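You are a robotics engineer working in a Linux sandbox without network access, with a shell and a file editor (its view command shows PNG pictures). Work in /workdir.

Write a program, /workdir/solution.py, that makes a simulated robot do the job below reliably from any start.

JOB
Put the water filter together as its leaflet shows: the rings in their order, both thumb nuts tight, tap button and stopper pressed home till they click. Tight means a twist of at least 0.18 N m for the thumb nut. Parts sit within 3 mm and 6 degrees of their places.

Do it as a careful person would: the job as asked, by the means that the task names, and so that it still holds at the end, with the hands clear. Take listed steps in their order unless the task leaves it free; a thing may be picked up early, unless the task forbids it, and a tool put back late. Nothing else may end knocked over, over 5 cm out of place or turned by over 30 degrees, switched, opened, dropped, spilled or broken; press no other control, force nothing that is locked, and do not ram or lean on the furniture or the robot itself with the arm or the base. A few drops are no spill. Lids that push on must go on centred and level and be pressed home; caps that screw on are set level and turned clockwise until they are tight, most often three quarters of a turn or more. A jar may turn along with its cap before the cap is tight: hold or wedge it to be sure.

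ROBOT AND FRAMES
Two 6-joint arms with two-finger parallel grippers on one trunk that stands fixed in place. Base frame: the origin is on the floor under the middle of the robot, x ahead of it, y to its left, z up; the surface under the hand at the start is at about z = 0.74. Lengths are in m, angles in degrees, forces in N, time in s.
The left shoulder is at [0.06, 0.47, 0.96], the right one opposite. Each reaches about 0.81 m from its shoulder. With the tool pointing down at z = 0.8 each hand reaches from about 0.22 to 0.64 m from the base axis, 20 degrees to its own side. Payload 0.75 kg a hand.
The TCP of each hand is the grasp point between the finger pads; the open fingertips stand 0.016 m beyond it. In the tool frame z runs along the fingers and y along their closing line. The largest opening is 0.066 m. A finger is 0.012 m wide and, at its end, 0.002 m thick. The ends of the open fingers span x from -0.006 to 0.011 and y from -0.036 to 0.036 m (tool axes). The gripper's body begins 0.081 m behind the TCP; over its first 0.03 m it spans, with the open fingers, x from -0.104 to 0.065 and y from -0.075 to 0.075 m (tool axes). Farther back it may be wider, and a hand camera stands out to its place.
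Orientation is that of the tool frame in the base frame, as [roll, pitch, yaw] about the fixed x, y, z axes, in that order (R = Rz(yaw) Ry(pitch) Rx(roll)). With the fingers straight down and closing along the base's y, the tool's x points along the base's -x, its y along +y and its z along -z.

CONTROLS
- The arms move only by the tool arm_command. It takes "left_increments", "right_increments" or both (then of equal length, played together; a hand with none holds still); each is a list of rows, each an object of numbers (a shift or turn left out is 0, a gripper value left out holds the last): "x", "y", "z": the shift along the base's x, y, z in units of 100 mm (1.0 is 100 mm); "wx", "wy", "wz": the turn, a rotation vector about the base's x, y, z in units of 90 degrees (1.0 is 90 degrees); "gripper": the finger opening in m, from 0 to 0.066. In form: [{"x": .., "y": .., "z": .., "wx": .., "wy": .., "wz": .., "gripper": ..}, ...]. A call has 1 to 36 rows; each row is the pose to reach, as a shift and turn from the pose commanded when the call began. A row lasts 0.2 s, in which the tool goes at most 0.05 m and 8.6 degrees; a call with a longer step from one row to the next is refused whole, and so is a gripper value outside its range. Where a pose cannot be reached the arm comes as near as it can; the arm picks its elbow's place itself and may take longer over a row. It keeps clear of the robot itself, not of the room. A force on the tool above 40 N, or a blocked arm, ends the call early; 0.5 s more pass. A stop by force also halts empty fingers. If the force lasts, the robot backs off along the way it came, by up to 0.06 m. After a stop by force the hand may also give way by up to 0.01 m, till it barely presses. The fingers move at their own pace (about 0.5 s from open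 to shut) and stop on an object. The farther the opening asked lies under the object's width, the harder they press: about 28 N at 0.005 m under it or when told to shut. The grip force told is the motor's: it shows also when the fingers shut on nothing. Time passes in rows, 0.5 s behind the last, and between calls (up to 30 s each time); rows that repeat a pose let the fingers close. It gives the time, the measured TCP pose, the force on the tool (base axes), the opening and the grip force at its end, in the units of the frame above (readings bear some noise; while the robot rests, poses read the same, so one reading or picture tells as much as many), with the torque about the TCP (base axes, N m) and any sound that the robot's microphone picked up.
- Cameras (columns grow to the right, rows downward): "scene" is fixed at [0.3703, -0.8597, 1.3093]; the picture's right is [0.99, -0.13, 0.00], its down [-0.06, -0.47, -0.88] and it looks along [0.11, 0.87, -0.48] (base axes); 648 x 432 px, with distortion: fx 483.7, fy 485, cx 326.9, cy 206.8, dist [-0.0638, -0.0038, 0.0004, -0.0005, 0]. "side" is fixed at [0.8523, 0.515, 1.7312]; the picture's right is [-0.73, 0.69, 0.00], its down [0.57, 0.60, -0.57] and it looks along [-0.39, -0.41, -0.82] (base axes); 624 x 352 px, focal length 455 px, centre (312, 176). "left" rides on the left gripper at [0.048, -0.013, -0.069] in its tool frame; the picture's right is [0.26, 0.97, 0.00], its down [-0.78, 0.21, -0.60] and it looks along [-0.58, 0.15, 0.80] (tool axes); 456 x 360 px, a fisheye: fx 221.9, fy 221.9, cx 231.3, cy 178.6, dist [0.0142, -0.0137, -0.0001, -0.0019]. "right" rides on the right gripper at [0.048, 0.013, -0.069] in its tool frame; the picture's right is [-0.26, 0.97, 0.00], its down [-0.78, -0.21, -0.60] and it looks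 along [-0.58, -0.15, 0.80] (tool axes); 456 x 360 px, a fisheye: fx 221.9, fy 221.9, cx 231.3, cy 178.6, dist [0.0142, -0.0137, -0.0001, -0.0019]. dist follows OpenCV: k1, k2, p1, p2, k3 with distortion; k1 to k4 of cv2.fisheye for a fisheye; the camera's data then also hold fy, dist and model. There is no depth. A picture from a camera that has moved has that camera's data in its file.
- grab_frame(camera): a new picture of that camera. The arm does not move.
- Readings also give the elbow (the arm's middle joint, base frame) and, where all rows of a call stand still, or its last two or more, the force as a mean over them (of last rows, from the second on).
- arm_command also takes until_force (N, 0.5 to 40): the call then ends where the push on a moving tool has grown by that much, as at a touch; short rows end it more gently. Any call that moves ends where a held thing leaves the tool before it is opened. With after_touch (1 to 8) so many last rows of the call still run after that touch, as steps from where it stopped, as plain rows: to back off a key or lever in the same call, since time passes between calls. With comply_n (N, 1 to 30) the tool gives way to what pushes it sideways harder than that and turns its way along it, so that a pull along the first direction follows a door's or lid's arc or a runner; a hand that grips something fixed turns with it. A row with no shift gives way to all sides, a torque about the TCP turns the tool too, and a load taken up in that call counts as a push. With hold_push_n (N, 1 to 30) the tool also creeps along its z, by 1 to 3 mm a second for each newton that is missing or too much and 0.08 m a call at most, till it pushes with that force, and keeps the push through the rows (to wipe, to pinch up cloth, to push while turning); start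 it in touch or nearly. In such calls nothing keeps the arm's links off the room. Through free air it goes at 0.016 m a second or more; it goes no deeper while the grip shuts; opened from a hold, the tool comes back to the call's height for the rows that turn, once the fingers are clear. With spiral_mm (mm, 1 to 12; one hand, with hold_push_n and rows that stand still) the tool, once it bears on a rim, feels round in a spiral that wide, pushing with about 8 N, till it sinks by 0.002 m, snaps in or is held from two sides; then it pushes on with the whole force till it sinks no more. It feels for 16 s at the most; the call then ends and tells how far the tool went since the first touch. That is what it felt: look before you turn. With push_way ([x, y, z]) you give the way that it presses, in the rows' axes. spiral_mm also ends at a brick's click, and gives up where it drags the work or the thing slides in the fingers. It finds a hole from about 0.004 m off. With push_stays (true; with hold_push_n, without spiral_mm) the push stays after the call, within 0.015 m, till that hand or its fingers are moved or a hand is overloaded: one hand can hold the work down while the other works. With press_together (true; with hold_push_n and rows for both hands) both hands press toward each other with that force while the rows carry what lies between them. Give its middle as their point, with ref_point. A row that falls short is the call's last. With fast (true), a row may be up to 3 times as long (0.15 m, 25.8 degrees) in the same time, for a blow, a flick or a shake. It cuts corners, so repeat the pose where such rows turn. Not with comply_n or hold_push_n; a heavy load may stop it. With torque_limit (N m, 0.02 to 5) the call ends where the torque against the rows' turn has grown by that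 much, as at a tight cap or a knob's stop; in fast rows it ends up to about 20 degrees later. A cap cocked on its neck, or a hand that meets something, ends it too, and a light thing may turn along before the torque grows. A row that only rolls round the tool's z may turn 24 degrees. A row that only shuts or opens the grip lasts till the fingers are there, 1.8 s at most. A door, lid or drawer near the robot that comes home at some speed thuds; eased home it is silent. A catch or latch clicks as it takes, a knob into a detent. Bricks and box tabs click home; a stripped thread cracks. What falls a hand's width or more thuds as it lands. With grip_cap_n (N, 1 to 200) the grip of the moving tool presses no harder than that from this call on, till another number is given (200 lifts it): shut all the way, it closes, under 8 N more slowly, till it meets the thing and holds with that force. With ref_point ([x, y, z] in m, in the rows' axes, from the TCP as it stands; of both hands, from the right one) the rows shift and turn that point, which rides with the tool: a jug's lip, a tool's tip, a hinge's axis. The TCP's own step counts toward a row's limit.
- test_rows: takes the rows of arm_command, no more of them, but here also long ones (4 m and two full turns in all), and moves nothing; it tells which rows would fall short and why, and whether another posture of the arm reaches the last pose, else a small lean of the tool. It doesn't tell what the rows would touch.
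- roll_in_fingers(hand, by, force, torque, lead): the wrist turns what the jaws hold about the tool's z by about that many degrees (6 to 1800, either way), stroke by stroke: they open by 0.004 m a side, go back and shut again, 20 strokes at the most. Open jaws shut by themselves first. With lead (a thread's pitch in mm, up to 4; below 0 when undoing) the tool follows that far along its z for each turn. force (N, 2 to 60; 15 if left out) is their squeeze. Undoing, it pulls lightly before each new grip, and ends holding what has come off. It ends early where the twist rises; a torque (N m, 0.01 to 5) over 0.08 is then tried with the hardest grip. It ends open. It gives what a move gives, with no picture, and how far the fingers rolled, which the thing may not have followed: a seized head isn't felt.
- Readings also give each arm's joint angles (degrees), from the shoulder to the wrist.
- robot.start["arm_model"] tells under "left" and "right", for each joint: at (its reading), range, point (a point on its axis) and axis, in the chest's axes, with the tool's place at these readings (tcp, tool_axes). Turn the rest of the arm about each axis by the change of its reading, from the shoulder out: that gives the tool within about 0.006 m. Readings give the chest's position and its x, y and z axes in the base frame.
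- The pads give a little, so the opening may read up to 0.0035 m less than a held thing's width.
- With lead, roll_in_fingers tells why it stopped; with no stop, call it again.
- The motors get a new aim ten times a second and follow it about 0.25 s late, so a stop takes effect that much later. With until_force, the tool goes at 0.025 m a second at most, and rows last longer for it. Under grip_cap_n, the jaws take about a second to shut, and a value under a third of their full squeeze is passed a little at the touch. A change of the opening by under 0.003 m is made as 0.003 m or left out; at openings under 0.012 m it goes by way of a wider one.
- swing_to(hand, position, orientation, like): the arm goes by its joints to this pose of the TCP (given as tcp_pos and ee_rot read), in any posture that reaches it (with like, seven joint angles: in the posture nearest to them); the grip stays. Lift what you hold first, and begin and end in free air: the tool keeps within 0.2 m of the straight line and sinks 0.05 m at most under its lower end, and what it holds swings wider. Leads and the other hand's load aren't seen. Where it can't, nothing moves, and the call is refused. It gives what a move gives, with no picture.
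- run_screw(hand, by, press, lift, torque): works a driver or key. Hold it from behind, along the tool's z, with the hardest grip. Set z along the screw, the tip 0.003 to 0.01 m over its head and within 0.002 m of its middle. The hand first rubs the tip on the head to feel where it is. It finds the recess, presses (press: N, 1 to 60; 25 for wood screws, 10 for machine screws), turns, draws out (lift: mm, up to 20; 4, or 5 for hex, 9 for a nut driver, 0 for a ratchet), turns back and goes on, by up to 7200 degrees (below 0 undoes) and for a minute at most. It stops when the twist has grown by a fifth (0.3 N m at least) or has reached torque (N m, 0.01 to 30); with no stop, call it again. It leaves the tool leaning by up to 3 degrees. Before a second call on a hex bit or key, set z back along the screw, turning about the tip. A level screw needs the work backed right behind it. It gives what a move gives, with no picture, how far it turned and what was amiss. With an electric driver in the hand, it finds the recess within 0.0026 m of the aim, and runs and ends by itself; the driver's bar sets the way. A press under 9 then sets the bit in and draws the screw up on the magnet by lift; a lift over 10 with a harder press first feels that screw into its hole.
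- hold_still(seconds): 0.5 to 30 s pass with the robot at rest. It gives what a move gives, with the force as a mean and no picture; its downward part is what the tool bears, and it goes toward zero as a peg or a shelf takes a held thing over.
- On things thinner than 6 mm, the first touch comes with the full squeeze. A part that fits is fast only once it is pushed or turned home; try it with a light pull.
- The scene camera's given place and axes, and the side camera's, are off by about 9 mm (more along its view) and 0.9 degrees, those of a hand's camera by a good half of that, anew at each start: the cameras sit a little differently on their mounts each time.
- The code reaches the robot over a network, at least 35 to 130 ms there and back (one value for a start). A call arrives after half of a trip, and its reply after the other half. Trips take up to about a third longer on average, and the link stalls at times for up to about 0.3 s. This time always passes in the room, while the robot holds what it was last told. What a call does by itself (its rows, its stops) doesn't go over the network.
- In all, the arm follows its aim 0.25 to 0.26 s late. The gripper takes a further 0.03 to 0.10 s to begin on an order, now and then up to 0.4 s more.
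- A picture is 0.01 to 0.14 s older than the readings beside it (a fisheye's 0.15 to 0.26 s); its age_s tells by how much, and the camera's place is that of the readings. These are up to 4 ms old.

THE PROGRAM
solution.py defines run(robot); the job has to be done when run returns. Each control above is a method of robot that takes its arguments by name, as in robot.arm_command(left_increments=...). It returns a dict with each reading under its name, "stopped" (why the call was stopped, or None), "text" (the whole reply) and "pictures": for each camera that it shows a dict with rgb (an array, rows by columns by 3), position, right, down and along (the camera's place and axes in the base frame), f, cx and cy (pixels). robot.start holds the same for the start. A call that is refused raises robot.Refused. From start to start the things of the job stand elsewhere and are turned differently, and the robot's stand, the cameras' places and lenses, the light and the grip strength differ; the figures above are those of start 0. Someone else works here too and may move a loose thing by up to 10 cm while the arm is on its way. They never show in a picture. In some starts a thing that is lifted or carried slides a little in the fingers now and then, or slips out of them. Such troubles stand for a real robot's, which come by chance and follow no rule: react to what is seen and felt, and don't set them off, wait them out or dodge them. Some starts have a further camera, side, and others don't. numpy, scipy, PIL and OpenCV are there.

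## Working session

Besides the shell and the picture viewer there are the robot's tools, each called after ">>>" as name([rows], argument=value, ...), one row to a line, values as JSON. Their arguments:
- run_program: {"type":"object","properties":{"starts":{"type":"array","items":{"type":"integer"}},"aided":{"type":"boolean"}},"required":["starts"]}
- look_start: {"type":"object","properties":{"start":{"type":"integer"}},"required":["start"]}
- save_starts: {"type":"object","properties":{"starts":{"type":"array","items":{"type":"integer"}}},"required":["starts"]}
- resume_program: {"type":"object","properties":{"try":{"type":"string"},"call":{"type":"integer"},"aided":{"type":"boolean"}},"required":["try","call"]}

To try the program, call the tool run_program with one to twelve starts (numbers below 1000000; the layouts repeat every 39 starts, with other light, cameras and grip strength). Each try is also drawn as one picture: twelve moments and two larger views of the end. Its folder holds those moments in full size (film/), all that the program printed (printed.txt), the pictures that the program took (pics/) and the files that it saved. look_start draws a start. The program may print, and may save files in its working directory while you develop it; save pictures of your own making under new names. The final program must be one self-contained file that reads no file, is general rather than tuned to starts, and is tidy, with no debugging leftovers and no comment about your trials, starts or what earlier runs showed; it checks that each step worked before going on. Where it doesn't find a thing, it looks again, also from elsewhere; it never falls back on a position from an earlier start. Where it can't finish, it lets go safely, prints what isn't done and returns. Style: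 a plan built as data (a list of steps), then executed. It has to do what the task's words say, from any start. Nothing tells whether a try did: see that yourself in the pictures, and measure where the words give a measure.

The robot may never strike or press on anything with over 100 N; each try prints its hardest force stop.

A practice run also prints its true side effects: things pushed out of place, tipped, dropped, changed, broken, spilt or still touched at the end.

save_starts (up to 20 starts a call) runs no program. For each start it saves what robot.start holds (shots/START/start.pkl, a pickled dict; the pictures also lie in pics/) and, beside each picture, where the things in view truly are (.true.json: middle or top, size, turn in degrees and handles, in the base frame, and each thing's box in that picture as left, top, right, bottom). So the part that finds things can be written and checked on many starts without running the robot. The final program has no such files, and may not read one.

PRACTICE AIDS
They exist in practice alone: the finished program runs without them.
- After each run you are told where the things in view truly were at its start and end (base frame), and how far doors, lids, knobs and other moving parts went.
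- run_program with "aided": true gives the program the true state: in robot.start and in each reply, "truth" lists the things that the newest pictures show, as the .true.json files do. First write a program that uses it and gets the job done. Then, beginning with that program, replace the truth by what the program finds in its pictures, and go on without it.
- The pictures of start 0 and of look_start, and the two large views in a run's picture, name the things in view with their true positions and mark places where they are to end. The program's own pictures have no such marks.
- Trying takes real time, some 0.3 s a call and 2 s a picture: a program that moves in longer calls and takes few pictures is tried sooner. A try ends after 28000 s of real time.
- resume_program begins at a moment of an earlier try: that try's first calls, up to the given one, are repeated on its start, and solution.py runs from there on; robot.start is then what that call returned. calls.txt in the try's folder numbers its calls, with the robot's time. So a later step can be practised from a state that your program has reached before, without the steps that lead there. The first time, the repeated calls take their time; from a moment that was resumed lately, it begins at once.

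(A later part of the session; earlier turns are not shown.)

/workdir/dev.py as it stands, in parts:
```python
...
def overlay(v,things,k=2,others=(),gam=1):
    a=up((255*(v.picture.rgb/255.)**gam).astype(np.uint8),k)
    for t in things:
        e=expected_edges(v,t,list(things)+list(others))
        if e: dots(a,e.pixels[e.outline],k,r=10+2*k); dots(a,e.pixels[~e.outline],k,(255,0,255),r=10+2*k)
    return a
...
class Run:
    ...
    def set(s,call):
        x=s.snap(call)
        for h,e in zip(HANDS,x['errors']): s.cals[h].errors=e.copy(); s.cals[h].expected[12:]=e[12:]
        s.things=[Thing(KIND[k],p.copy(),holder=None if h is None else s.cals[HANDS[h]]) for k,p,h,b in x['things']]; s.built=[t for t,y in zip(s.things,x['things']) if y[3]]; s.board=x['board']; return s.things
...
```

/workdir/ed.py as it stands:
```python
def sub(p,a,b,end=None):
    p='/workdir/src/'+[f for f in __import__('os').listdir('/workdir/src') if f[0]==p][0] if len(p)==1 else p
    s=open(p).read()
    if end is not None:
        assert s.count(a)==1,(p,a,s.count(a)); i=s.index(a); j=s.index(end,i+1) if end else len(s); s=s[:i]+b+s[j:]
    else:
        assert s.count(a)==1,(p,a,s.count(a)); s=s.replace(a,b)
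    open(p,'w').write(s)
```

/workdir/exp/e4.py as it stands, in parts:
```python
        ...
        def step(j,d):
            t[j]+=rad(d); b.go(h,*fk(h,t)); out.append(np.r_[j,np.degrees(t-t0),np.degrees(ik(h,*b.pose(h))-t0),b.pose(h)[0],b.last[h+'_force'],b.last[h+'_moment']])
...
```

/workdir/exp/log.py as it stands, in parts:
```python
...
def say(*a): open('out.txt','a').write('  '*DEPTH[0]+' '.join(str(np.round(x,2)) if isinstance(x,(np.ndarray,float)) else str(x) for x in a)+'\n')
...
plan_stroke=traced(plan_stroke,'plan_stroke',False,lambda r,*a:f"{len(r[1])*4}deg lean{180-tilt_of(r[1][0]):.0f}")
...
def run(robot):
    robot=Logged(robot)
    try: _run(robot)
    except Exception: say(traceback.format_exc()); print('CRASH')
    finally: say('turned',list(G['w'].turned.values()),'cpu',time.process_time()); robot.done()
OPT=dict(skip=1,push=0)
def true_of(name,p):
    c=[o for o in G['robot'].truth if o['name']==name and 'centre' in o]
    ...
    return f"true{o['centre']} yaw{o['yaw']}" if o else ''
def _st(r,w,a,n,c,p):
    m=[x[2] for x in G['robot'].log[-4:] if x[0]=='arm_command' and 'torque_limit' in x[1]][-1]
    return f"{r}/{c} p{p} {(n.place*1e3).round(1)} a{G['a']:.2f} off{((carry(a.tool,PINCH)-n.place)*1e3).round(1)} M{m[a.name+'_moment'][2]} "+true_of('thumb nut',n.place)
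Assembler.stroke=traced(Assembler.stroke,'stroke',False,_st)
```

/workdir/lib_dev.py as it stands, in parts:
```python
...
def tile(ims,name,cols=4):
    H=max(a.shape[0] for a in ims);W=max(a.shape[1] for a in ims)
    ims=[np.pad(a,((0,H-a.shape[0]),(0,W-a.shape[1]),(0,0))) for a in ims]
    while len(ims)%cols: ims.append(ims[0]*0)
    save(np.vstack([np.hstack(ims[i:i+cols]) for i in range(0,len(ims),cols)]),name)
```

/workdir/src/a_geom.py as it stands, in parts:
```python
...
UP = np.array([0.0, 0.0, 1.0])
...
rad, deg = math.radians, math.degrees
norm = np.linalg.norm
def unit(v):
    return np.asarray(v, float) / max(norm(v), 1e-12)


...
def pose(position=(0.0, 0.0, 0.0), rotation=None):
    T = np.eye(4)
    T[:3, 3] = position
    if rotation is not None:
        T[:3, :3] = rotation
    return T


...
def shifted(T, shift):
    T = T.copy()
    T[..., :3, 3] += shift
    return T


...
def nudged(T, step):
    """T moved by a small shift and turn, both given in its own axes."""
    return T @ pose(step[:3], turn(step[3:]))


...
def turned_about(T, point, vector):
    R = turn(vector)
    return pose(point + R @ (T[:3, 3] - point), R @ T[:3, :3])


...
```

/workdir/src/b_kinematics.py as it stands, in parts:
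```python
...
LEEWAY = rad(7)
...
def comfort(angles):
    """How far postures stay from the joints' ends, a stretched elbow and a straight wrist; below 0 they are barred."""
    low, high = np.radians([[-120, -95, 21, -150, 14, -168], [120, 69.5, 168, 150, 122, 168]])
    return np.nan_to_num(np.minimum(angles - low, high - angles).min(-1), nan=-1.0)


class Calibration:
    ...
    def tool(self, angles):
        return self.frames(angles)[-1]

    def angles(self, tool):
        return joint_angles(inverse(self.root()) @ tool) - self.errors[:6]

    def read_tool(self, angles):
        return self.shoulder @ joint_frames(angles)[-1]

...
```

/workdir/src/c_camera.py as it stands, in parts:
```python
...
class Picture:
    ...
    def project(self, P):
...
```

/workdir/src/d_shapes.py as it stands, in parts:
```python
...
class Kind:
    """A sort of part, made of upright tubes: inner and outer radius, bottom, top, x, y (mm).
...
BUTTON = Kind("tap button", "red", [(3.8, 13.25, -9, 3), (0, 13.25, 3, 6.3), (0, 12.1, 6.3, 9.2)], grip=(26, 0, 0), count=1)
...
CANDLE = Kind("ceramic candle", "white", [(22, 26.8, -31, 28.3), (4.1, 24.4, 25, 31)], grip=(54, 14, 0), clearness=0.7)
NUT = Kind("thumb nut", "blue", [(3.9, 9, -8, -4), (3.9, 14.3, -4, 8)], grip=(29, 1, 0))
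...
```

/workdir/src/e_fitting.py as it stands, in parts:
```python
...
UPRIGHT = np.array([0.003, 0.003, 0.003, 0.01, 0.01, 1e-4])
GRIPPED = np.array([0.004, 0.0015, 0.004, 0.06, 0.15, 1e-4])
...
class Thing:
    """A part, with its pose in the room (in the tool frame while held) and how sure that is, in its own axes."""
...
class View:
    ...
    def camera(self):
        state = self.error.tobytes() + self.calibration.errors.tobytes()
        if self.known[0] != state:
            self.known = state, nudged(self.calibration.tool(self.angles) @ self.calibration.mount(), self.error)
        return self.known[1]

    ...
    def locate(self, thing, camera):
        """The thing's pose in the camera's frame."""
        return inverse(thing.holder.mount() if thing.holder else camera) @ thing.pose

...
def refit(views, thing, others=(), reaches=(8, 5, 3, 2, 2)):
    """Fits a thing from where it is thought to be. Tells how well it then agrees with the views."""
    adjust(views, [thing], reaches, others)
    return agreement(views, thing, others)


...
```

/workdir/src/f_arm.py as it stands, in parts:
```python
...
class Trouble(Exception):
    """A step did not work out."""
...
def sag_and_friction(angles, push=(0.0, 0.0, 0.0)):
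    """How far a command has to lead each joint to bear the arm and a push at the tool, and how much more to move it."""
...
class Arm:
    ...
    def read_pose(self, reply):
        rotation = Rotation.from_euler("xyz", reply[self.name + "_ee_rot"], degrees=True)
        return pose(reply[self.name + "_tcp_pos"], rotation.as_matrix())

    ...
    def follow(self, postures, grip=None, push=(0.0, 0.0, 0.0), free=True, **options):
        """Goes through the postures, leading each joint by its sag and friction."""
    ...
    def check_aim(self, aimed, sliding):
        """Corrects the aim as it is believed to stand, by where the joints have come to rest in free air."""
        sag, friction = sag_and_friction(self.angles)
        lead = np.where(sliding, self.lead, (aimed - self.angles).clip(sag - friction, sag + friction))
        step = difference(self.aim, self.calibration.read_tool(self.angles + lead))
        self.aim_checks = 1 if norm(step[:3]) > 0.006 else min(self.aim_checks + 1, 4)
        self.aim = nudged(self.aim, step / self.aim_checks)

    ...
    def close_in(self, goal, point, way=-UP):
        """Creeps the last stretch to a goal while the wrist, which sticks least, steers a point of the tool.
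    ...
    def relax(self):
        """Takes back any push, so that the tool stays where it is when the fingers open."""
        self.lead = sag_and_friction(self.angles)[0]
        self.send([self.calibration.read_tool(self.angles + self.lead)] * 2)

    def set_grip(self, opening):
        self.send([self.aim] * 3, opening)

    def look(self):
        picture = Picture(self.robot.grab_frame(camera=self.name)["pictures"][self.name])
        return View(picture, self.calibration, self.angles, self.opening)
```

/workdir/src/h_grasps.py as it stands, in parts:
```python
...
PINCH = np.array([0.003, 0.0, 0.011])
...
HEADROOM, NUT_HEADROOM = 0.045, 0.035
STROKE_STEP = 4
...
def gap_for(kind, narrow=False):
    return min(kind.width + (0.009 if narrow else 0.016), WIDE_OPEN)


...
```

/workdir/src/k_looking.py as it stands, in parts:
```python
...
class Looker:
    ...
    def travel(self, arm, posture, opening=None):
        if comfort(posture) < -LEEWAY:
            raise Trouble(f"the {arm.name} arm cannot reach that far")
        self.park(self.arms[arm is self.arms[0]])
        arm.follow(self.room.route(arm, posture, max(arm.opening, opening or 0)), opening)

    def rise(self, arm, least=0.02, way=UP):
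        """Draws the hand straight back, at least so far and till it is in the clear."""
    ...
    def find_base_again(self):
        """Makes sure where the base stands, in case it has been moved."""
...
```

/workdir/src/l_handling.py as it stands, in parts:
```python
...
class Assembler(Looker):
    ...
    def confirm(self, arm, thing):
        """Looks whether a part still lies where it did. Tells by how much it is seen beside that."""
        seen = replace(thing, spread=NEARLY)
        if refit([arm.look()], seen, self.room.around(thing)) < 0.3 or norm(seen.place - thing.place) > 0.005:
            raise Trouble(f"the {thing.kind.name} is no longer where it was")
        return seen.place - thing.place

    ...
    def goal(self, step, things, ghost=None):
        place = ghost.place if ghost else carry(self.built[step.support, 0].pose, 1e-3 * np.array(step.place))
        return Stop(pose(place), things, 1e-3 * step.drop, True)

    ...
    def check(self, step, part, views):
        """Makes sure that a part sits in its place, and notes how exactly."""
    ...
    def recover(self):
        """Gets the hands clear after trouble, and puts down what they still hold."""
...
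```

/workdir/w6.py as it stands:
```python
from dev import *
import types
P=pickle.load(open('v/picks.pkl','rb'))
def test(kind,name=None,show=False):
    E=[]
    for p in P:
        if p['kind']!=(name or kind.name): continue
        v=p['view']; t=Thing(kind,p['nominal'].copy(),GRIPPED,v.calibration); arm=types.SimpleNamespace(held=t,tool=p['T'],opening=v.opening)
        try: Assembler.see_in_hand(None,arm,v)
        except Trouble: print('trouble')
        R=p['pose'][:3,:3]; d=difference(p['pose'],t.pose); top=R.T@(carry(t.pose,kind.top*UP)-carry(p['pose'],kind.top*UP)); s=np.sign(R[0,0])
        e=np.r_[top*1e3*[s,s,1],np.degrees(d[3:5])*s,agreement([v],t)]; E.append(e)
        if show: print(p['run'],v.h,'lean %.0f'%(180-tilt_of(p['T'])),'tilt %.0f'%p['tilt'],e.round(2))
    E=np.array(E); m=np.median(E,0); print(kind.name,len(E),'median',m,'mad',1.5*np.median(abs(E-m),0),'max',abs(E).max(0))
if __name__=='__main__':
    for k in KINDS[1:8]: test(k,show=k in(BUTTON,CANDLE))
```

```bash
cd /workdir; cat > x1.py <<'E'
from dev import *
R=Run(sys.argv[1]); a,b,h=int(sys.argv[2]),int(sys.argv[3]),sys.argv[4]
for i in range(a,b):
    n,k,r=R.log[i]
    if n!='arm_command' or h+'_increments' not in k: continue
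    rows=k[h+'_increments']; l=rows[-1]
    print(i,len(rows),np.array([l.get(x,0)*100 for x in 'xyz']).round(1),np.array([l.get(x,0)*90 for x in('wx','wy','wz')]).round(1),l.get('gripper'),{x:v for x,v in k.items() if 'incre' not in x},'->',np.array(r[h+'_tcp_pos'])*1e3,'F',r[h+'_force'],'M',r[h+'_moment'],round(r[h+'_opening']*1e3,1),(r['stopped'] or '')[:20])
E
python x1.py runs/038_start2 1012 1029 right; python x1.py runs/038_start2 1053 1064 right; for s in 0 20 7; do grep -n -B1 -A3 "torque grew" runs/038_start$s/out.txt | head -6 | cut -c1-150; done
```

```text
1012 17 [  7.   -6.  -13.8] [ -4.3  -0.2 112.8] None {} -> [510.2 -17.8 971.4] F [-18.4, -9.6, -1.8] M [-0.06, -0.05, -0.17] 37.7 
1013 3 [0. 0. 0.] [0. 0. 0.] 0.0 {} -> [510.7 -17.8 971.5] F [-17.0, -10.3, 0.8] M [0.03, -0.07, -0.09] 28.4 
1015 30 [-13.9   9.1 -12.5] [   1.2    0.1 -113.4] None {'torque_limit': 0.25} -> [504.8 -10.6 977.4] F [-4.6, -12.5, 6.5] M [-0.04, -0.03, 0.29] 28.4 
1016 2 [ 5.9 -2.8 24.6] [ 1.7 -2.4  0.4] None {} -> [504.6 -10.4 977.4] F [-3.4, -9.8, -5.1] M [0.22, -0.3, 0.14] 28.4 
1017 3 [0. 0. 0.] [0. 0. 0.] 0.038 {} -> [504.  -11.  976.3] F [4.9, 6.0, -0.8] M [0.04, -0.03, 0.12] 38.3 
1018 17 [  7.9  -6.3 -12.2] [ -4.6  -0.2 113. ] None {} -> [510.  -16.9 970.7] F [-17.8, -10.3, -1.7] M [-0.06, -0.05, -0.19] 38.3 
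1019 3 [0. 0. 0.] [0. 0. 0.] 0.0 {} -> [510.3 -16.9 970.7] F [-1.0, -0.3, 2.0] M [-0.19, 0.11, -0.02] 27.0 
1021 30 [-12.5   8.2 -12.9] [   1.2   -0.  -113.3] None {'torque_limit': 0.25} -> [506.2 -11.9 976.1] F [1.8, 6.7, 3.1] M [0.07, -0.01, -0.29] 27.0 stopped in row 25 (r
1022 2 [ 1.1  0.8 21. ] [ 1.7 -1.4  0.1] None {} -> [506.2 -12.  976.2] F [-1.3, 0.0, -8.6] M [0.14, -0.16, -0.22] 27.0 
1023 3 [0. 0. 0.] [0. 0. 0.] 0.038 {} -> [507.8 -10.7 985.9] F [6.7, 10.8, -1.3] M [-0.07, 0.11, -0.07] 38.0 
1024 15 [  6.   -6.3 -11.1] [-3.9  0.5 98.6] None {} -> [512.9 -16.2 990.3] F [-18.2, -10.4, -2.3] M [-0.11, -0.03, -0.17] 38.0 
1025 3 [0. 0. 0.] [0. 0. 0.] 0.0 {} -> [513.1 -15.7 990. ] F [-3.8, -2.0, 0.9] M [-0.05, 0.04, 0.12] 0.0 
1026 2 [-2.7  1.7  6.5] [ 0.2 -0.4  0.7] None {} -> [513.4 -15.4 993. ] F [-4.7, -3.3, -1.1] M [0.03, 0.14, 0.08] 0.0 
1027 3 [0. 0. 0.] [0. 0. 0.] 0.012 {} -> [513.  -15.6 994.3] F [-14.4, -7.7, -3.6] M [0.12, -0.1, 0.03] 11.9 
1028 4 [ 0.3  0.5 11.8] [-0.3  0.4 -0. ] None {} -> [ 512.2  -16.1 1009. ] F [-13.4, -9.0, -2.1] M [0.19, -0.09, 0.06] 11.9 
1053 1 [0. 0. 0.] [0. 0. 0.] None {'hold_push_n': 3.0, 'push_way': [-0.0, -0.0, -1.0]} -> [505.7 -15.1 976.9] F [0.8, 0.3, 4.5] M [-0.16, 0.14, 0.05] 37.7 
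1054 10 [ 6.4 -2.8  1.3] [-0.7  0.2 56.5] None {} -> [508.8 -16.4 972.4] F [-16.9, -10.7, -2.7] M [-0.11, -0.05, -0.17] 37.7 
1055 3 [0. 0. 0.] [0. 0. 0.] 0.0 {} -> [509.9 -16.3 972.8] F [-16.1, -10.7, 0.7] M [0.03, -0.14, -0.18] 26.7 
1057 30 [ -5.6   1.6 -13. ] [   1.3   -0.  -113.7] None {'torque_limit': 0.25} -> [507.2 -15.5 972.9] F [-10.4, -5.6, -3.6] M [0.08, -0.24, -0.62] 26.7 stopped in row 8 (ri
1058 2 [ 1.4  1.3 20.7] [ 1.4 -1.6 -0.1] None {} -> [506.8 -16.2 973. ] F [-4.7, -3.5, -8.3] M [-0.03, 0.12, -0.27] 26.4 
1059 3 [0. 0. 0.] [0. 0. 0.] 0.038 {} -> [507.6 -14.1 978.7] F [1.0, 1.3, -4.0] M [-0.06, 0.08, -0.04] 37.4 
1060 6 [ 4.8 -8.5 -5.4] [-1.2  0.1 23.6] None {} -> [513.5 -22.  990.4] F [-19.0, -10.4, -3.2] M [-0.08, -0.05, -0.18] 37.4 
1061 3 [0. 0. 0.] [0. 0. 0.] 0.0 {} -> [513.6 -22.  990.5] F [-15.5, -8.6, -1.3] M [-0.08, 0.06, -0.07] 0.0 
1062 2 [-2.8  1.2  6.6] [ 0.2 -0.7  0.5] None {} -> [513.4 -21.9 992.1] F [0.4, 0.8, -0.2] M [0.04, 0.05, -0.1] 0.0 
1063 3 [0. 0. 0.] [0. 0. 0.] 0.012 {} -> [513.  -22.  992.1] F [-4.5, -2.9, -2.0] M [0.02, 0.0, -0.17] 11.9 
306-  =stroke  32/32 p12 [548.6 -88.1 963.9] a0.80 off[-2.8  0.7  3.1] M0.15 true[0.548, -0.086, 0.964] yaw-33.0 
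307:  !! 1125 None stopped in row 8 (right hand): the torque grew by the amount asked; the commanded pose is now the measured one
308-  =stroke  6/32 p12 [549.  -88.1 963.7] a0.73 off[1.2 1.7 8.8] M-0.34 true[0.548, -0.086, 0.964] yaw-142.0 
309-  XX stroke Trouble the fingers missed the thumb nut
310-recover [1130 1888s] 
--
```

```bash
cd /workdir; python x1.py runs/038_start7 1121 1131 right;  for s in 0 20 9 3; do grep -c "torque grew" runs/038_start$s/out.txt; done; grep -l "stopped in row" runs/03[1-8]*/out.txt; grep -h "stopped in row" runs/03[1-8]*/out.txt | grep -v torque | cut -c1-220 | head
```

```text
0
7
2
1
runs/034_start0/out.txt
runs/037_start20/out.txt
runs/038_start2/out.txt
runs/038_start20/out.txt
runs/038_start3/out.txt
runs/038_start9/out.txt
    !! 331 None stopped in row 11 (left hand): the force on the tool passed its limit at 41 N (the readings are from after the stop); the commanded pose is now the measured one
    XX set_down Stopped the left arm was stopped: stopped in row 11 (left hand): the force on the tool passed its limit at 41 N (the readings are from after the stop); the commanded pose is now the measured one
  !! 928 None stopped in row 14 (right hand): the held thing left the tool; the commanded pose is now the measured oneTraceback (most recent call last):
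  File "/workdir/x1.py", line 4, in <module>
    n,k,r=R.log[i]
          ~~~~~^^^
IndexError: list index out of range
```

```bash
cd /workdir; python x1.py runs/038_start20 1121 1131 right;python x1.py runs/038_start20 1121 1131 left; python x1.py runs/034_start0 329 337 left; grep -n "left the tool" runs/03*/out.txt | cut -c1-80; grep -n -B2 -A2 "torque grew" runs/038_start9/out.txt | cut -c1-150
```

```text
1121 3 [0. 0. 0.] [0. 0. 0.] 0.038 {} -> [541.2 -88.  974.8] F [-8.0, -8.8, -3.1] M [0.04, -0.04, -0.06] 38.0 
1122 18 [10.2 -7.2  3.5] [  0.5  -7.4 124. ] None {} -> [551.2 -94.  982.7] F [-20.6, -8.8, -3.7] M [-0.03, -0.13, 0.02] 38.0 
1123 3 [0. 0. 0.] [0. 0. 0.] 0.0 {} -> [550.5 -93.9 982.6] F [12.7, 4.2, 5.7] M [-0.17, -0.1, 0.12] 27.0 
1125 18 [-11.2   0.8 -24.8] [ -3.6   4.9 -64.2] None {'torque_limit': 0.25} -> [548.5 -93.8 981.4] F [-12.1, -4.6, -3.6] M [-0.15, -0.2, -0.34] 27.0 stopped in row 8 (ri
1126 2 [ 1.2  1.1 19.6] [ 1.2 -1.7 -0.1] None {} -> [548.5 -93.8 981.6] F [-8.9, -4.8, -10.7] M [0.16, -0.01, -0.15] 27.0 
1127 3 [0. 0. 0.] [0. 0. 0.] 0.038 {} -> [550.4 -92.1 987.8] F [2.2, 1.7, -4.1] M [-0.12, 0.16, 0.03] 38.0 
1128 6 [ 3.5 -2.3 -5.1] [ 0.4 -0.8 25.1] None {} -> [552.  -92.3 997.3] F [-22.0, -9.3, -4.7] M [-0.12, -0.03, -0.2] 38.0 
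1129 3 [0. 0. 0.] [0. 0. 0.] 0.0 {} -> [552.2 -91.5 998.1] F [-21.2, -9.9, -4.5] M [0.07, -0.16, 0.04] 0.0 
1130 2 [-2.5  2.3  7.2] [ 0.3 -0.5  0.6] None {} -> [ 552.1  -91.5 1002.3] F [-17.1, -7.2, -4.4] M [-0.08, -0.21, -0.05] 0.0 
329 3 [ 0.6 -0.2  8.4] [ 0.1  0.5 -0.2] None {} -> [ 434.   151.5 1186. ] F [4.9, -0.9, 3.9] M [0.1, 0.08, -0.05] 38.9 
330 23 [   4.9   19.3 -243.3] [ 23.8 -31.2 -62.7] None {} -> [426.  158.8 947.8] F [3.0, -6.9, 5.2] M [-0.03, 0.08, 0.02] 38.9 
331 22 [ -59.3  112.2 -128.7] [  36.1   19.3 -108.1] None {} -> [413.5 203.2 908.5] F [-0.3, -0.9, -0.6] M [0.09, 0.02, 0.0] 37.6 stopped in row 11 (l
runs/037_start20/out.txt:259:  !! 928 None stopped in row 14 (right hand): the h
307-  =stroke  22/22 p12 [556.    8.7 964.2] a0.71 off[0.8 0.4 1.5] M0.27 true[0.56, 0.01, 0.964] yaw86.0 
308-  =stroke  22/22 p12 [555.5   8.9 964. ] a0.73 off[ 2.2  0.6 -0.4] M0.41 true[0.56, 0.01, 0.964] yaw2.0 
309:  !! 1084 None stopped in row 12 (left hand): the torque grew by the amount asked; the commanded pose is now the measured one
310-  =stroke  11/22 p12 [555.3   9.1 963.8] a0.69 off[ 1.  -1.5  6.9] M-0.33 true[0.56, 0.01, 0.964] yaw-80.0 
311-  XX stroke Trouble the fingers missed the thumb nut
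--
317-  =base_stands  True a0.36 
318-  =close_in -0.0003675 aside[ 0.4 -0.1] 
319:  !! 1119 None stopped in row 3 (left hand): the torque grew by the amount asked; the commanded pose is now the measured one
320-  =stroke  1/23 p12 [550.8   6.3 967.5] a0.32 off[6.8 2.2 7.5] M-0.45 true[0.56, 0.01, 0.964] yaw-110.0 
321-  XX stroke Trouble the fingers missed the thumb nutTraceback (most recent call last):
  File "/workdir/x1.py", line 4, in <module>
    n,k,r=R.log[i]
          ~~~~~^^^
IndexError: list index out of range
```

```bash
cd /workdir; cat > x2.py <<'E'
from ed import sub
sub('b','bend = np.arccos(np.where(abs(bend) < 1, bend, np.nan))','bend = np.arccos(np.where(abs(bend) < 1.01, bend.clip(-1, 1), np.nan))')
sub('f','''            self.aim, self.aim_checks, self.lead = self.read_pose(self.reply), 1, np.zeros(6)
''','''            self.take_aim_at_rest()
''')
sub('f','''        self.lead = sag_and_friction(self.angles)[0]
        self.aim = self.calibration.read_tool(self.angles + self.lead)
        self.aim_checks = 0
''','''        self.take_aim_at_rest()

    def take_aim_at_rest(self):
        """Takes the aim to be the one that holds the arm where it is."""
        self.lead = sag_and_friction(self.angles)[0]
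        self.aim, self.aim_checks = self.calibration.read_tool(self.angles + self.lead), 0
''')
sub('f','''        return self.calibration.tool(self.angles)

    def send''','''        return self.calibration.tool(self.angles)

    @property
    def leeway(self):
        """How far a move may go into barred postures: at least as far as the arm is in them now."""
        return max(LEEWAY, rad(1) - comfort(self.angles))

    def send''')
sub('f','''    def follow(self, postures, grip=None, push=(0.0, 0.0, 0.0), free=True, **options):
        """Goes through the postures, leading each joint by its sag and friction."""
        if comfort(postures).min() < -LEEWAY:''','''    def follow(self, postures, grip=None, push=(0.0, 0.0, 0.0), checks=2, **options):
        """Goes through the postures, leading each joint by its sag and friction.

        In free air the aim is checked at the end, and a miss is made up for."""
        if comfort(postures).min() < -self.leeway:''')
sub('f','''        if free:
            self.check_aim(last + self.lead, abs(run) > rad(1.5))
''','''        if checks and self.check_aim(last + self.lead, abs(run) > rad(1.5)) > 0.003:
            self.follow(postures[-1:], checks=checks - 1)
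''')
sub('f','''by where the joints have come to rest in free air."""''','''by where the joints have come to rest. Tells by how much."""''')
sub('f','''        self.aim = nudged(self.aim, step / self.aim_checks)
''','''        self.aim = nudged(self.aim, step / self.aim_checks)
        return norm(step[:3]) / self.aim_checks
''')
sub('g','opening, arm.held, leeway=LEEWAY)','opening, arm.held, leeway=arm.leeway)')
sub('k','arm.held, leeway=LEEWAY)','arm.held, leeway=arm.leeway)')
sub('k','comfort(postures) < -0.7 * LEEWAY','comfort(postures) < -0.7 * arm.leeway')
sub('l','push=5 * unit(shift), free=False','push=5 * unit(shift), checks=0')
sub('l','push=-force * UP, free=False','push=-force * UP, checks=0')
sub('l','    def stroke(self','''    def see_nut(self, arm, nut):
        """Finds where a nut stands on its rod."""
        view = arm.look()
        trials = [replace(nut, pose=shifted(nut.pose, rise * UP), spread=UPRIGHT) for rise in (0, -0.004, 0.004)]
        scores = [refit([view], trial, (), (8, 5, 3, 2)) for trial in trials]
        if max(scores) < 0.45:
            raise Trouble("the thumb nut is not where it was")
        nut.pose = pose(trials[np.argmax(scores)].place)

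    def stroke(self, arm, nut, count):
        """Grips a nut and turns it about its axis, pressing the base down. Tells after how many steps the twist stopped it."""
        arm.set_grip(0)
        if abs(arm.opening - NUT.width) > 0.005:
            raise Trouble("the fingers missed the thumb nut")
        self.see_nut(arm, nut)
        tools = np.array([turned_about(arm.tool, nut.place, -rad(STROKE_STEP) * index * UP) for index in range(1, count + 1)])
        postures = arm.calibration.angles(tools)
        count = np.append(comfort(postures) < -LEEWAY / 2, True).argmax()
        if count < 5:
            raise Trouble("the thumb nut is out of reach")
        try:
            arm.follow(postures[:count], push=-12 * UP, checks=0, torque_limit=0.25)
            arm.relax()
            stalled = False
        except Stopped:
            count, stalled = norm(postures[:count] - arm.angles, axis=1).argmin(), "torque" in arm.reply["stopped"]
        arm.set_grip(gap_for(NUT, True))
        return count, stalled

    def tighten(self, step):
        """Turns a nut clockwise, stroke by stroke, till the twist stops a stroke and then another at its very start."""
        nut, home = self.built[step.slot], self.goal(step, []).pose[:3, 3]
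        planned = nut.place
        arm, tools = plan_stroke(self.room, nut)
        at = middle = len(tools) // 2
        self.travel(arm, arm.calibration.angles(shifted(tools[at], NUT_HEADROOM * UP)), gap_for(NUT, True))
        if arm.close_in(shifted(tools[at], self.confirm(arm, nut) * [1, 1, 0]), PINCH) > 0.005:
            raise Trouble("something is in the way to the thumb nut")
        stalls, turned = 0, 0
        while stalls < 2:
            if turned > 11 * 360 or norm(nut.place - home) > 0.02:
                raise Trouble("the thumb nut does not turn tight")
            arm.follow(arm.calibration.angles(shifted(tools[:at + 1:2][::-1], nut.place - planned)))
            at, stalled = self.stroke(arm, nut, len(tools) - 1)
            stalls = stalled * (stalls + 1 if at < 10 else 1)
            turned += STROKE_STEP * at
        arm.follow(arm.calibration.angles(shifted(tools[min(at, middle):middle + 1], nut.place - planned)))
        self.rise(arm, HEADROOM)
        view = arm.look()
        if norm((nut.place - planned)[:2]) > 0.0015:
            self.find_base_again()
        self.check(step, nut, [view])

''','    def recover(self)')
sub('l','self.clicked, self.turned = set(), {}','self.clicked = set()')
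E
python x2.py; python - <<'E'
from ed import sub
p='/workdir/exp/log.py'
sub(p,"say('turned',list(G['w'].turned.values()),'cpu'","say('cpu'")
sub(p,"OPT=dict(skip=1,push=0)\n","")
sub(p,"def _st(r,w,a,n,c,p):","def _st(r,w,a,n,c):")
sub(p,'f"{r}/{c} p{p} ','f"{r[0]}/{c} ')
E
python w6.py
```

```text
037_start0 left lean 18 tilt 0 [ 0.28  0.08  2.41 -0.28  2.07  0.66]
037_start20 left lean 18 tilt 0 [-0.34 -0.41 -0.34  0.22  0.4   0.71]
038_start0 left lean 5 tilt 0 [ 8.29  2.02  5.32 -6.63 19.81  0.69]
038_start2 left lean 12 tilt 0 [-0.29 -0.74 -0.79  0.47  1.79  0.58]
038_start20 left lean 18 tilt 0 [-2.15 -0.33  0.21  0.51  1.61  0.71]
038_start3 left lean 23 tilt 36 [-1.61 -0.33  0.03 -0.32  1.02  0.68]
038_start7 left lean 42 tilt 0 [-1.55 -0.72 -0.11  0.89  0.82  0.68]
038_start9 right lean 30 tilt 0 [-1.96  0.37 -1.35 -0.66 -0.59  0.56]
tap button 8 median [-0.95 -0.33 -0.04 -0.03  1.31  0.68] mad [1.25 0.59 0.79 0.78 0.93 0.04] max [ 8.29  2.02  5.32  6.63 19.81  0.71]
rubber seat 14 median [-0.37 -0.28  0.35  0.06  0.08  0.85] mad [0.68 0.18 0.29 0.33 0.23 0.06] max [1.17 0.59 1.16 0.7  0.6  0.94]
mineral ring 14 median [-0.38 -0.17  0.65  0.07  0.24  0.85] mad [0.88 0.31 0.59 0.37 0.18 0.07] max [1.52 0.53 1.61 4.56 4.91 0.93]
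carbon ring 14 median [-0.25 -0.15  0.5   0.06  0.14  0.73] mad [0.33 0.35 0.39 0.23 0.36 0.09] max [1.5  0.59 0.88 3.65 0.58 0.9 ]
sand ring 14 median [-0.11 -0.21  0.57  0.03  0.13  0.86] mad [0.75 0.21 0.44 0.17 0.34 0.06] max [1.26 0.49 1.66 0.71 0.59 0.92]
037_start0 left lean 23 tilt 0 [-1.67 -1.04 -0.55  0.62 -1.81  0.98]
037_start0 left lean 6 tilt 0 [-1.62 -1.04 -0.14  0.59 -1.45  0.82]
037_start20 right lean 30 tilt 0 [-1.72  0.15  0.17 -0.53 -1.79  0.99]
037_start20 left lean 42 tilt 0 [-0.75 -0.82  1.28  0.8  -1.31  0.85]
038_start2 left lean 36 tilt 0 [-2.18 -0.96 -0.27  0.42 -1.61  0.91]
038_start2 left lean 29 tilt 0 [-1.05 -0.81  0.03  0.35 -1.46  0.9 ]
038_start20 right lean 30 tilt 0 [-2.06  0.14 -0.25 -0.47 -1.74  0.97]
038_start20 left lean 42 tilt 0 [-0.02 -0.49  0.32  0.46 -1.44  0.81]
038_start3 right lean 18 tilt 0 [-1.8   1.06 -0.89 -0.77 -1.68  0.67]
038_start3 left lean 22 tilt 2 [-0.62 -0.91  0.09  0.8   0.26  1.06]
038_start7 right lean 48 tilt 0 [-0.45  0.1   1.12 -0.23 -1.16  1.01]
038_start9 right lean 48 tilt 0 [-0.    0.29  0.65 -0.75 -0.86  1.06]
038_start9 left lean 18 tilt 0 [-1.92 -0.96 -0.83  0.88 -1.64  1.03]
038_start9 left lean 30 tilt 0 [-1.52 -0.83 -0.61  0.5  -1.96  0.9 ]
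ceramic candle 14 median [-1.57 -0.81 -0.06  0.44 -1.54  0.94] mad [0.76 0.34 0.65 0.54 0.32 0.12] max [2.18 1.06 1.28 0.88 1.96 1.06]
thumb nut 12 median [-0.21 -0.25  1.08  0.33  0.11  0.75] mad [0.53 0.17 0.56 0.85 0.36 0.06] max [1.74 0.53 2.65 2.67 4.11 0.81]
```

```bash
cd /workdir; cat > x3.py <<'E'
from w6 import *
ims=[]
for p in [p for p in P if p['kind']=='ceramic candle'][:5:2]:
    v=p['view']; t=Thing(CANDLE,p['pose'].copy(),GRIPPED,v.calibration)
    a=overlay(v,[t],2); b=up(v.picture.rgb,2); ims+= [b[100:700,150:750],a[100:700,150:750]]
tile(ims[0::2]+ims[1::2],'a',3)
E
python x3.py
```

```text
(no output)
```

View /workdir/v/a.png

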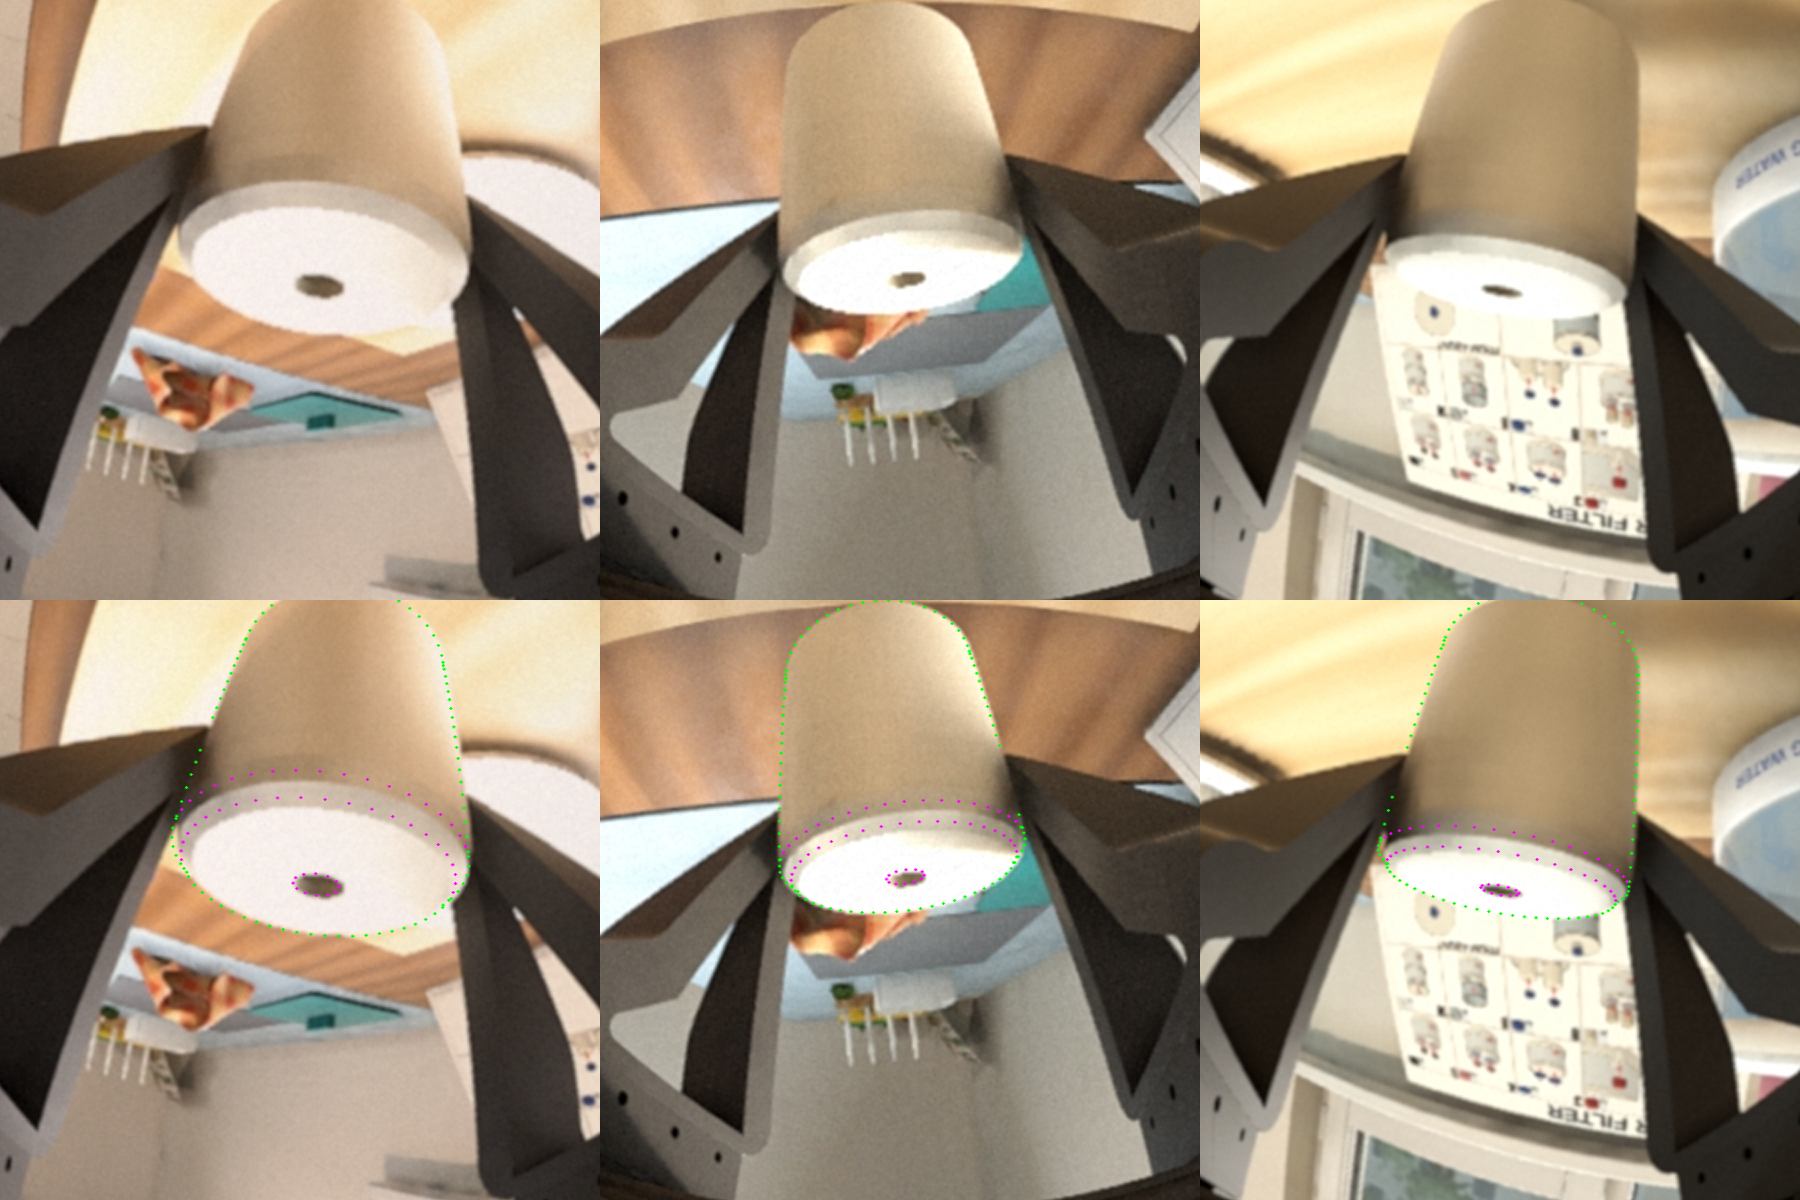

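```bash
cd /workdir; cat > x3.py <<'E'
from w6 import *
for tubes in ([(22,26.6,-31,30),(4,22,25,30)],
 [(22,27,-31,27),(22,25.8,26,29.8),(4,23,25,31)],
 [(22,27,-31,28),(22,26.1,26,30.1),(4,24,25,31)],
 [(22,27,-31,26),(22,25.5,26,29.5),(4,22,25,31)],
 [(22,26.8,-31,29.3),(4,23,25,31)],
 [(22,26.5,-31,29.5),(4,23.5,25,31)],
 [(22,27,-31,29),(4,24,25,31)],
 ):
    print(tubes); test(Kind('ceramic candle','white',tubes,grip=(54,14,0),clearness=0.7))
E
python x3.py
```

```text
[(22, 26.6, -31, 30), (4, 22, 25, 30)]
ceramic candle 14 median [ 0.14 -0.3   0.16 -0.04  0.23  0.85] mad [1.55 0.6  1.27 0.36 1.32 0.03] max [2.69 0.82 1.67 0.8  1.95 0.98]
[(22, 27, -31, 27), (22, 25.8, 26, 29.8), (4, 23, 25, 31)]
ceramic candle 14 median [ 0.73 -0.36  0.73 -0.06  0.9   0.83] mad [0.8  0.25 0.45 0.27 0.6  0.04] max [2.07 0.73 1.88 1.42 2.55 1.03]
[(22, 27, -31, 28), (22, 26.1, 26, 30.1), (4, 24, 25, 31)]
ceramic candle 14 median [ 0.08 -0.25 -0.03 -0.08  0.49  0.84] mad [1.69 0.61 0.67 0.29 1.21 0.11] max [2.16 1.16 1.18 0.96 1.64 0.96]
[(22, 27, -31, 26), (22, 25.5, 26, 29.5), (4, 22, 25, 31)]
ceramic candle 14 median [ 1.46 -0.27  1.18 -0.08  1.25  0.9 ] mad [0.73 0.24 0.65 0.19 0.27 0.11] max [2.23 0.44 2.54 0.4  2.98 1.03]
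[(22, 26.8, -31, 29.3), (4, 23, 25, 31)]
ceramic candle 14 median [ 0.09 -0.29  0.46  0.07 -0.16  0.98] mad [0.51 0.32 0.36 0.21 0.37 0.09] max [1.38 0.79 1.48 0.67 1.52 1.08]
[(22, 26.5, -31, 29.5), (4, 23.5, 25, 31)]
ceramic candle 14 median [ 0.41 -0.38  0.47  0.08 -0.26  0.92] mad [0.78 0.5  0.43 0.49 0.68 0.11] max [2.21 0.75 1.47 0.75 1.07 1.03]
[(22, 27, -31, 29), (4, 24, 25, 31)]
ceramic candle 14 median [-1.08 -0.65 -0.15  0.22 -0.85  0.98] mad [0.81 0.56 0.68 0.53 0.43 0.1 ] max [1.99 1.04 1.27 0.7  1.25 1.14]
```

```bash
cd /workdir; cat > x3.py <<'E'
from w6 import *
for tubes in ([(22,26.8,-31,29.3),(4,23.5,25,31)],
 [(22,26.8,-31,29.3),(4,22.5,25,31)],
 [(22,26.5,-31,29),(4,23,25,31)],
 [(22,27,-31,29.6),(4,23,25,31)],
 [(22,26.8,-31,29),(4,23,25,30.6)],
 ):
    print(tubes); test(Kind('ceramic candle','white',tubes,grip=(54,14,0),clearness=0.7))
ims=[]
for p in [p for p in P if p['kind']=='tap button']:
    v=p['view']; t=Thing(BUTTON,p['pose'].copy(),GRIPPED,v.calibration); c=v.picture.project(v.locate(t,v.camera())[:3,3])*4; x,y=c.astype(int)
    a=overlay(v,[t],4); ims+= [a[y-200:y+200,x-200:x+200]]
tile(ims,'a',4)
E
python x3.py
```

```text
[(22, 26.8, -31, 29.3), (4, 23.5, 25, 31)]
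ceramic candle 14 median [-0.23 -0.44  0.22  0.1  -0.41  0.98] mad [0.72 0.54 0.46 0.49 0.48 0.11] max [1.23 0.85 1.37 0.65 1.18 1.09]
[(22, 26.8, -31, 29.3), (4, 22.5, 25, 31)]
ceramic candle 14 median [ 0.5  -0.2   0.66  0.08  0.12  0.92] mad [0.45 0.18 0.29 0.42 0.14 0.07] max [1.82 0.75 1.56 0.64 2.32 1.08]
[(22, 26.5, -31, 29), (4, 23, 25, 31)]
ceramic candle 14 median [ 0.25 -0.29  0.58  0.14 -0.44  0.95] mad [0.64 0.43 0.31 0.4  0.27 0.1 ] max [1.58 0.74 1.55 0.65 1.28 1.09]
[(22, 27, -31, 29.6), (4, 23, 25, 31)]
ceramic candle 14 median [ 0.04 -0.31  0.42  0.    0.16  0.97] mad [0.56 0.37 0.41 0.22 0.51 0.07] max [1.34 0.74 1.47 0.62 1.64 1.05]
[(22, 26.8, -31, 29), (4, 23, 25, 30.6)]
ceramic candle 14 median [ 0.44 -0.25  0.91  0.07 -0.09  0.98] mad [0.76 0.36 0.37 0.22 0.44 0.09] max [1.69 0.73 1.94 0.63 1.47 1.06]
```

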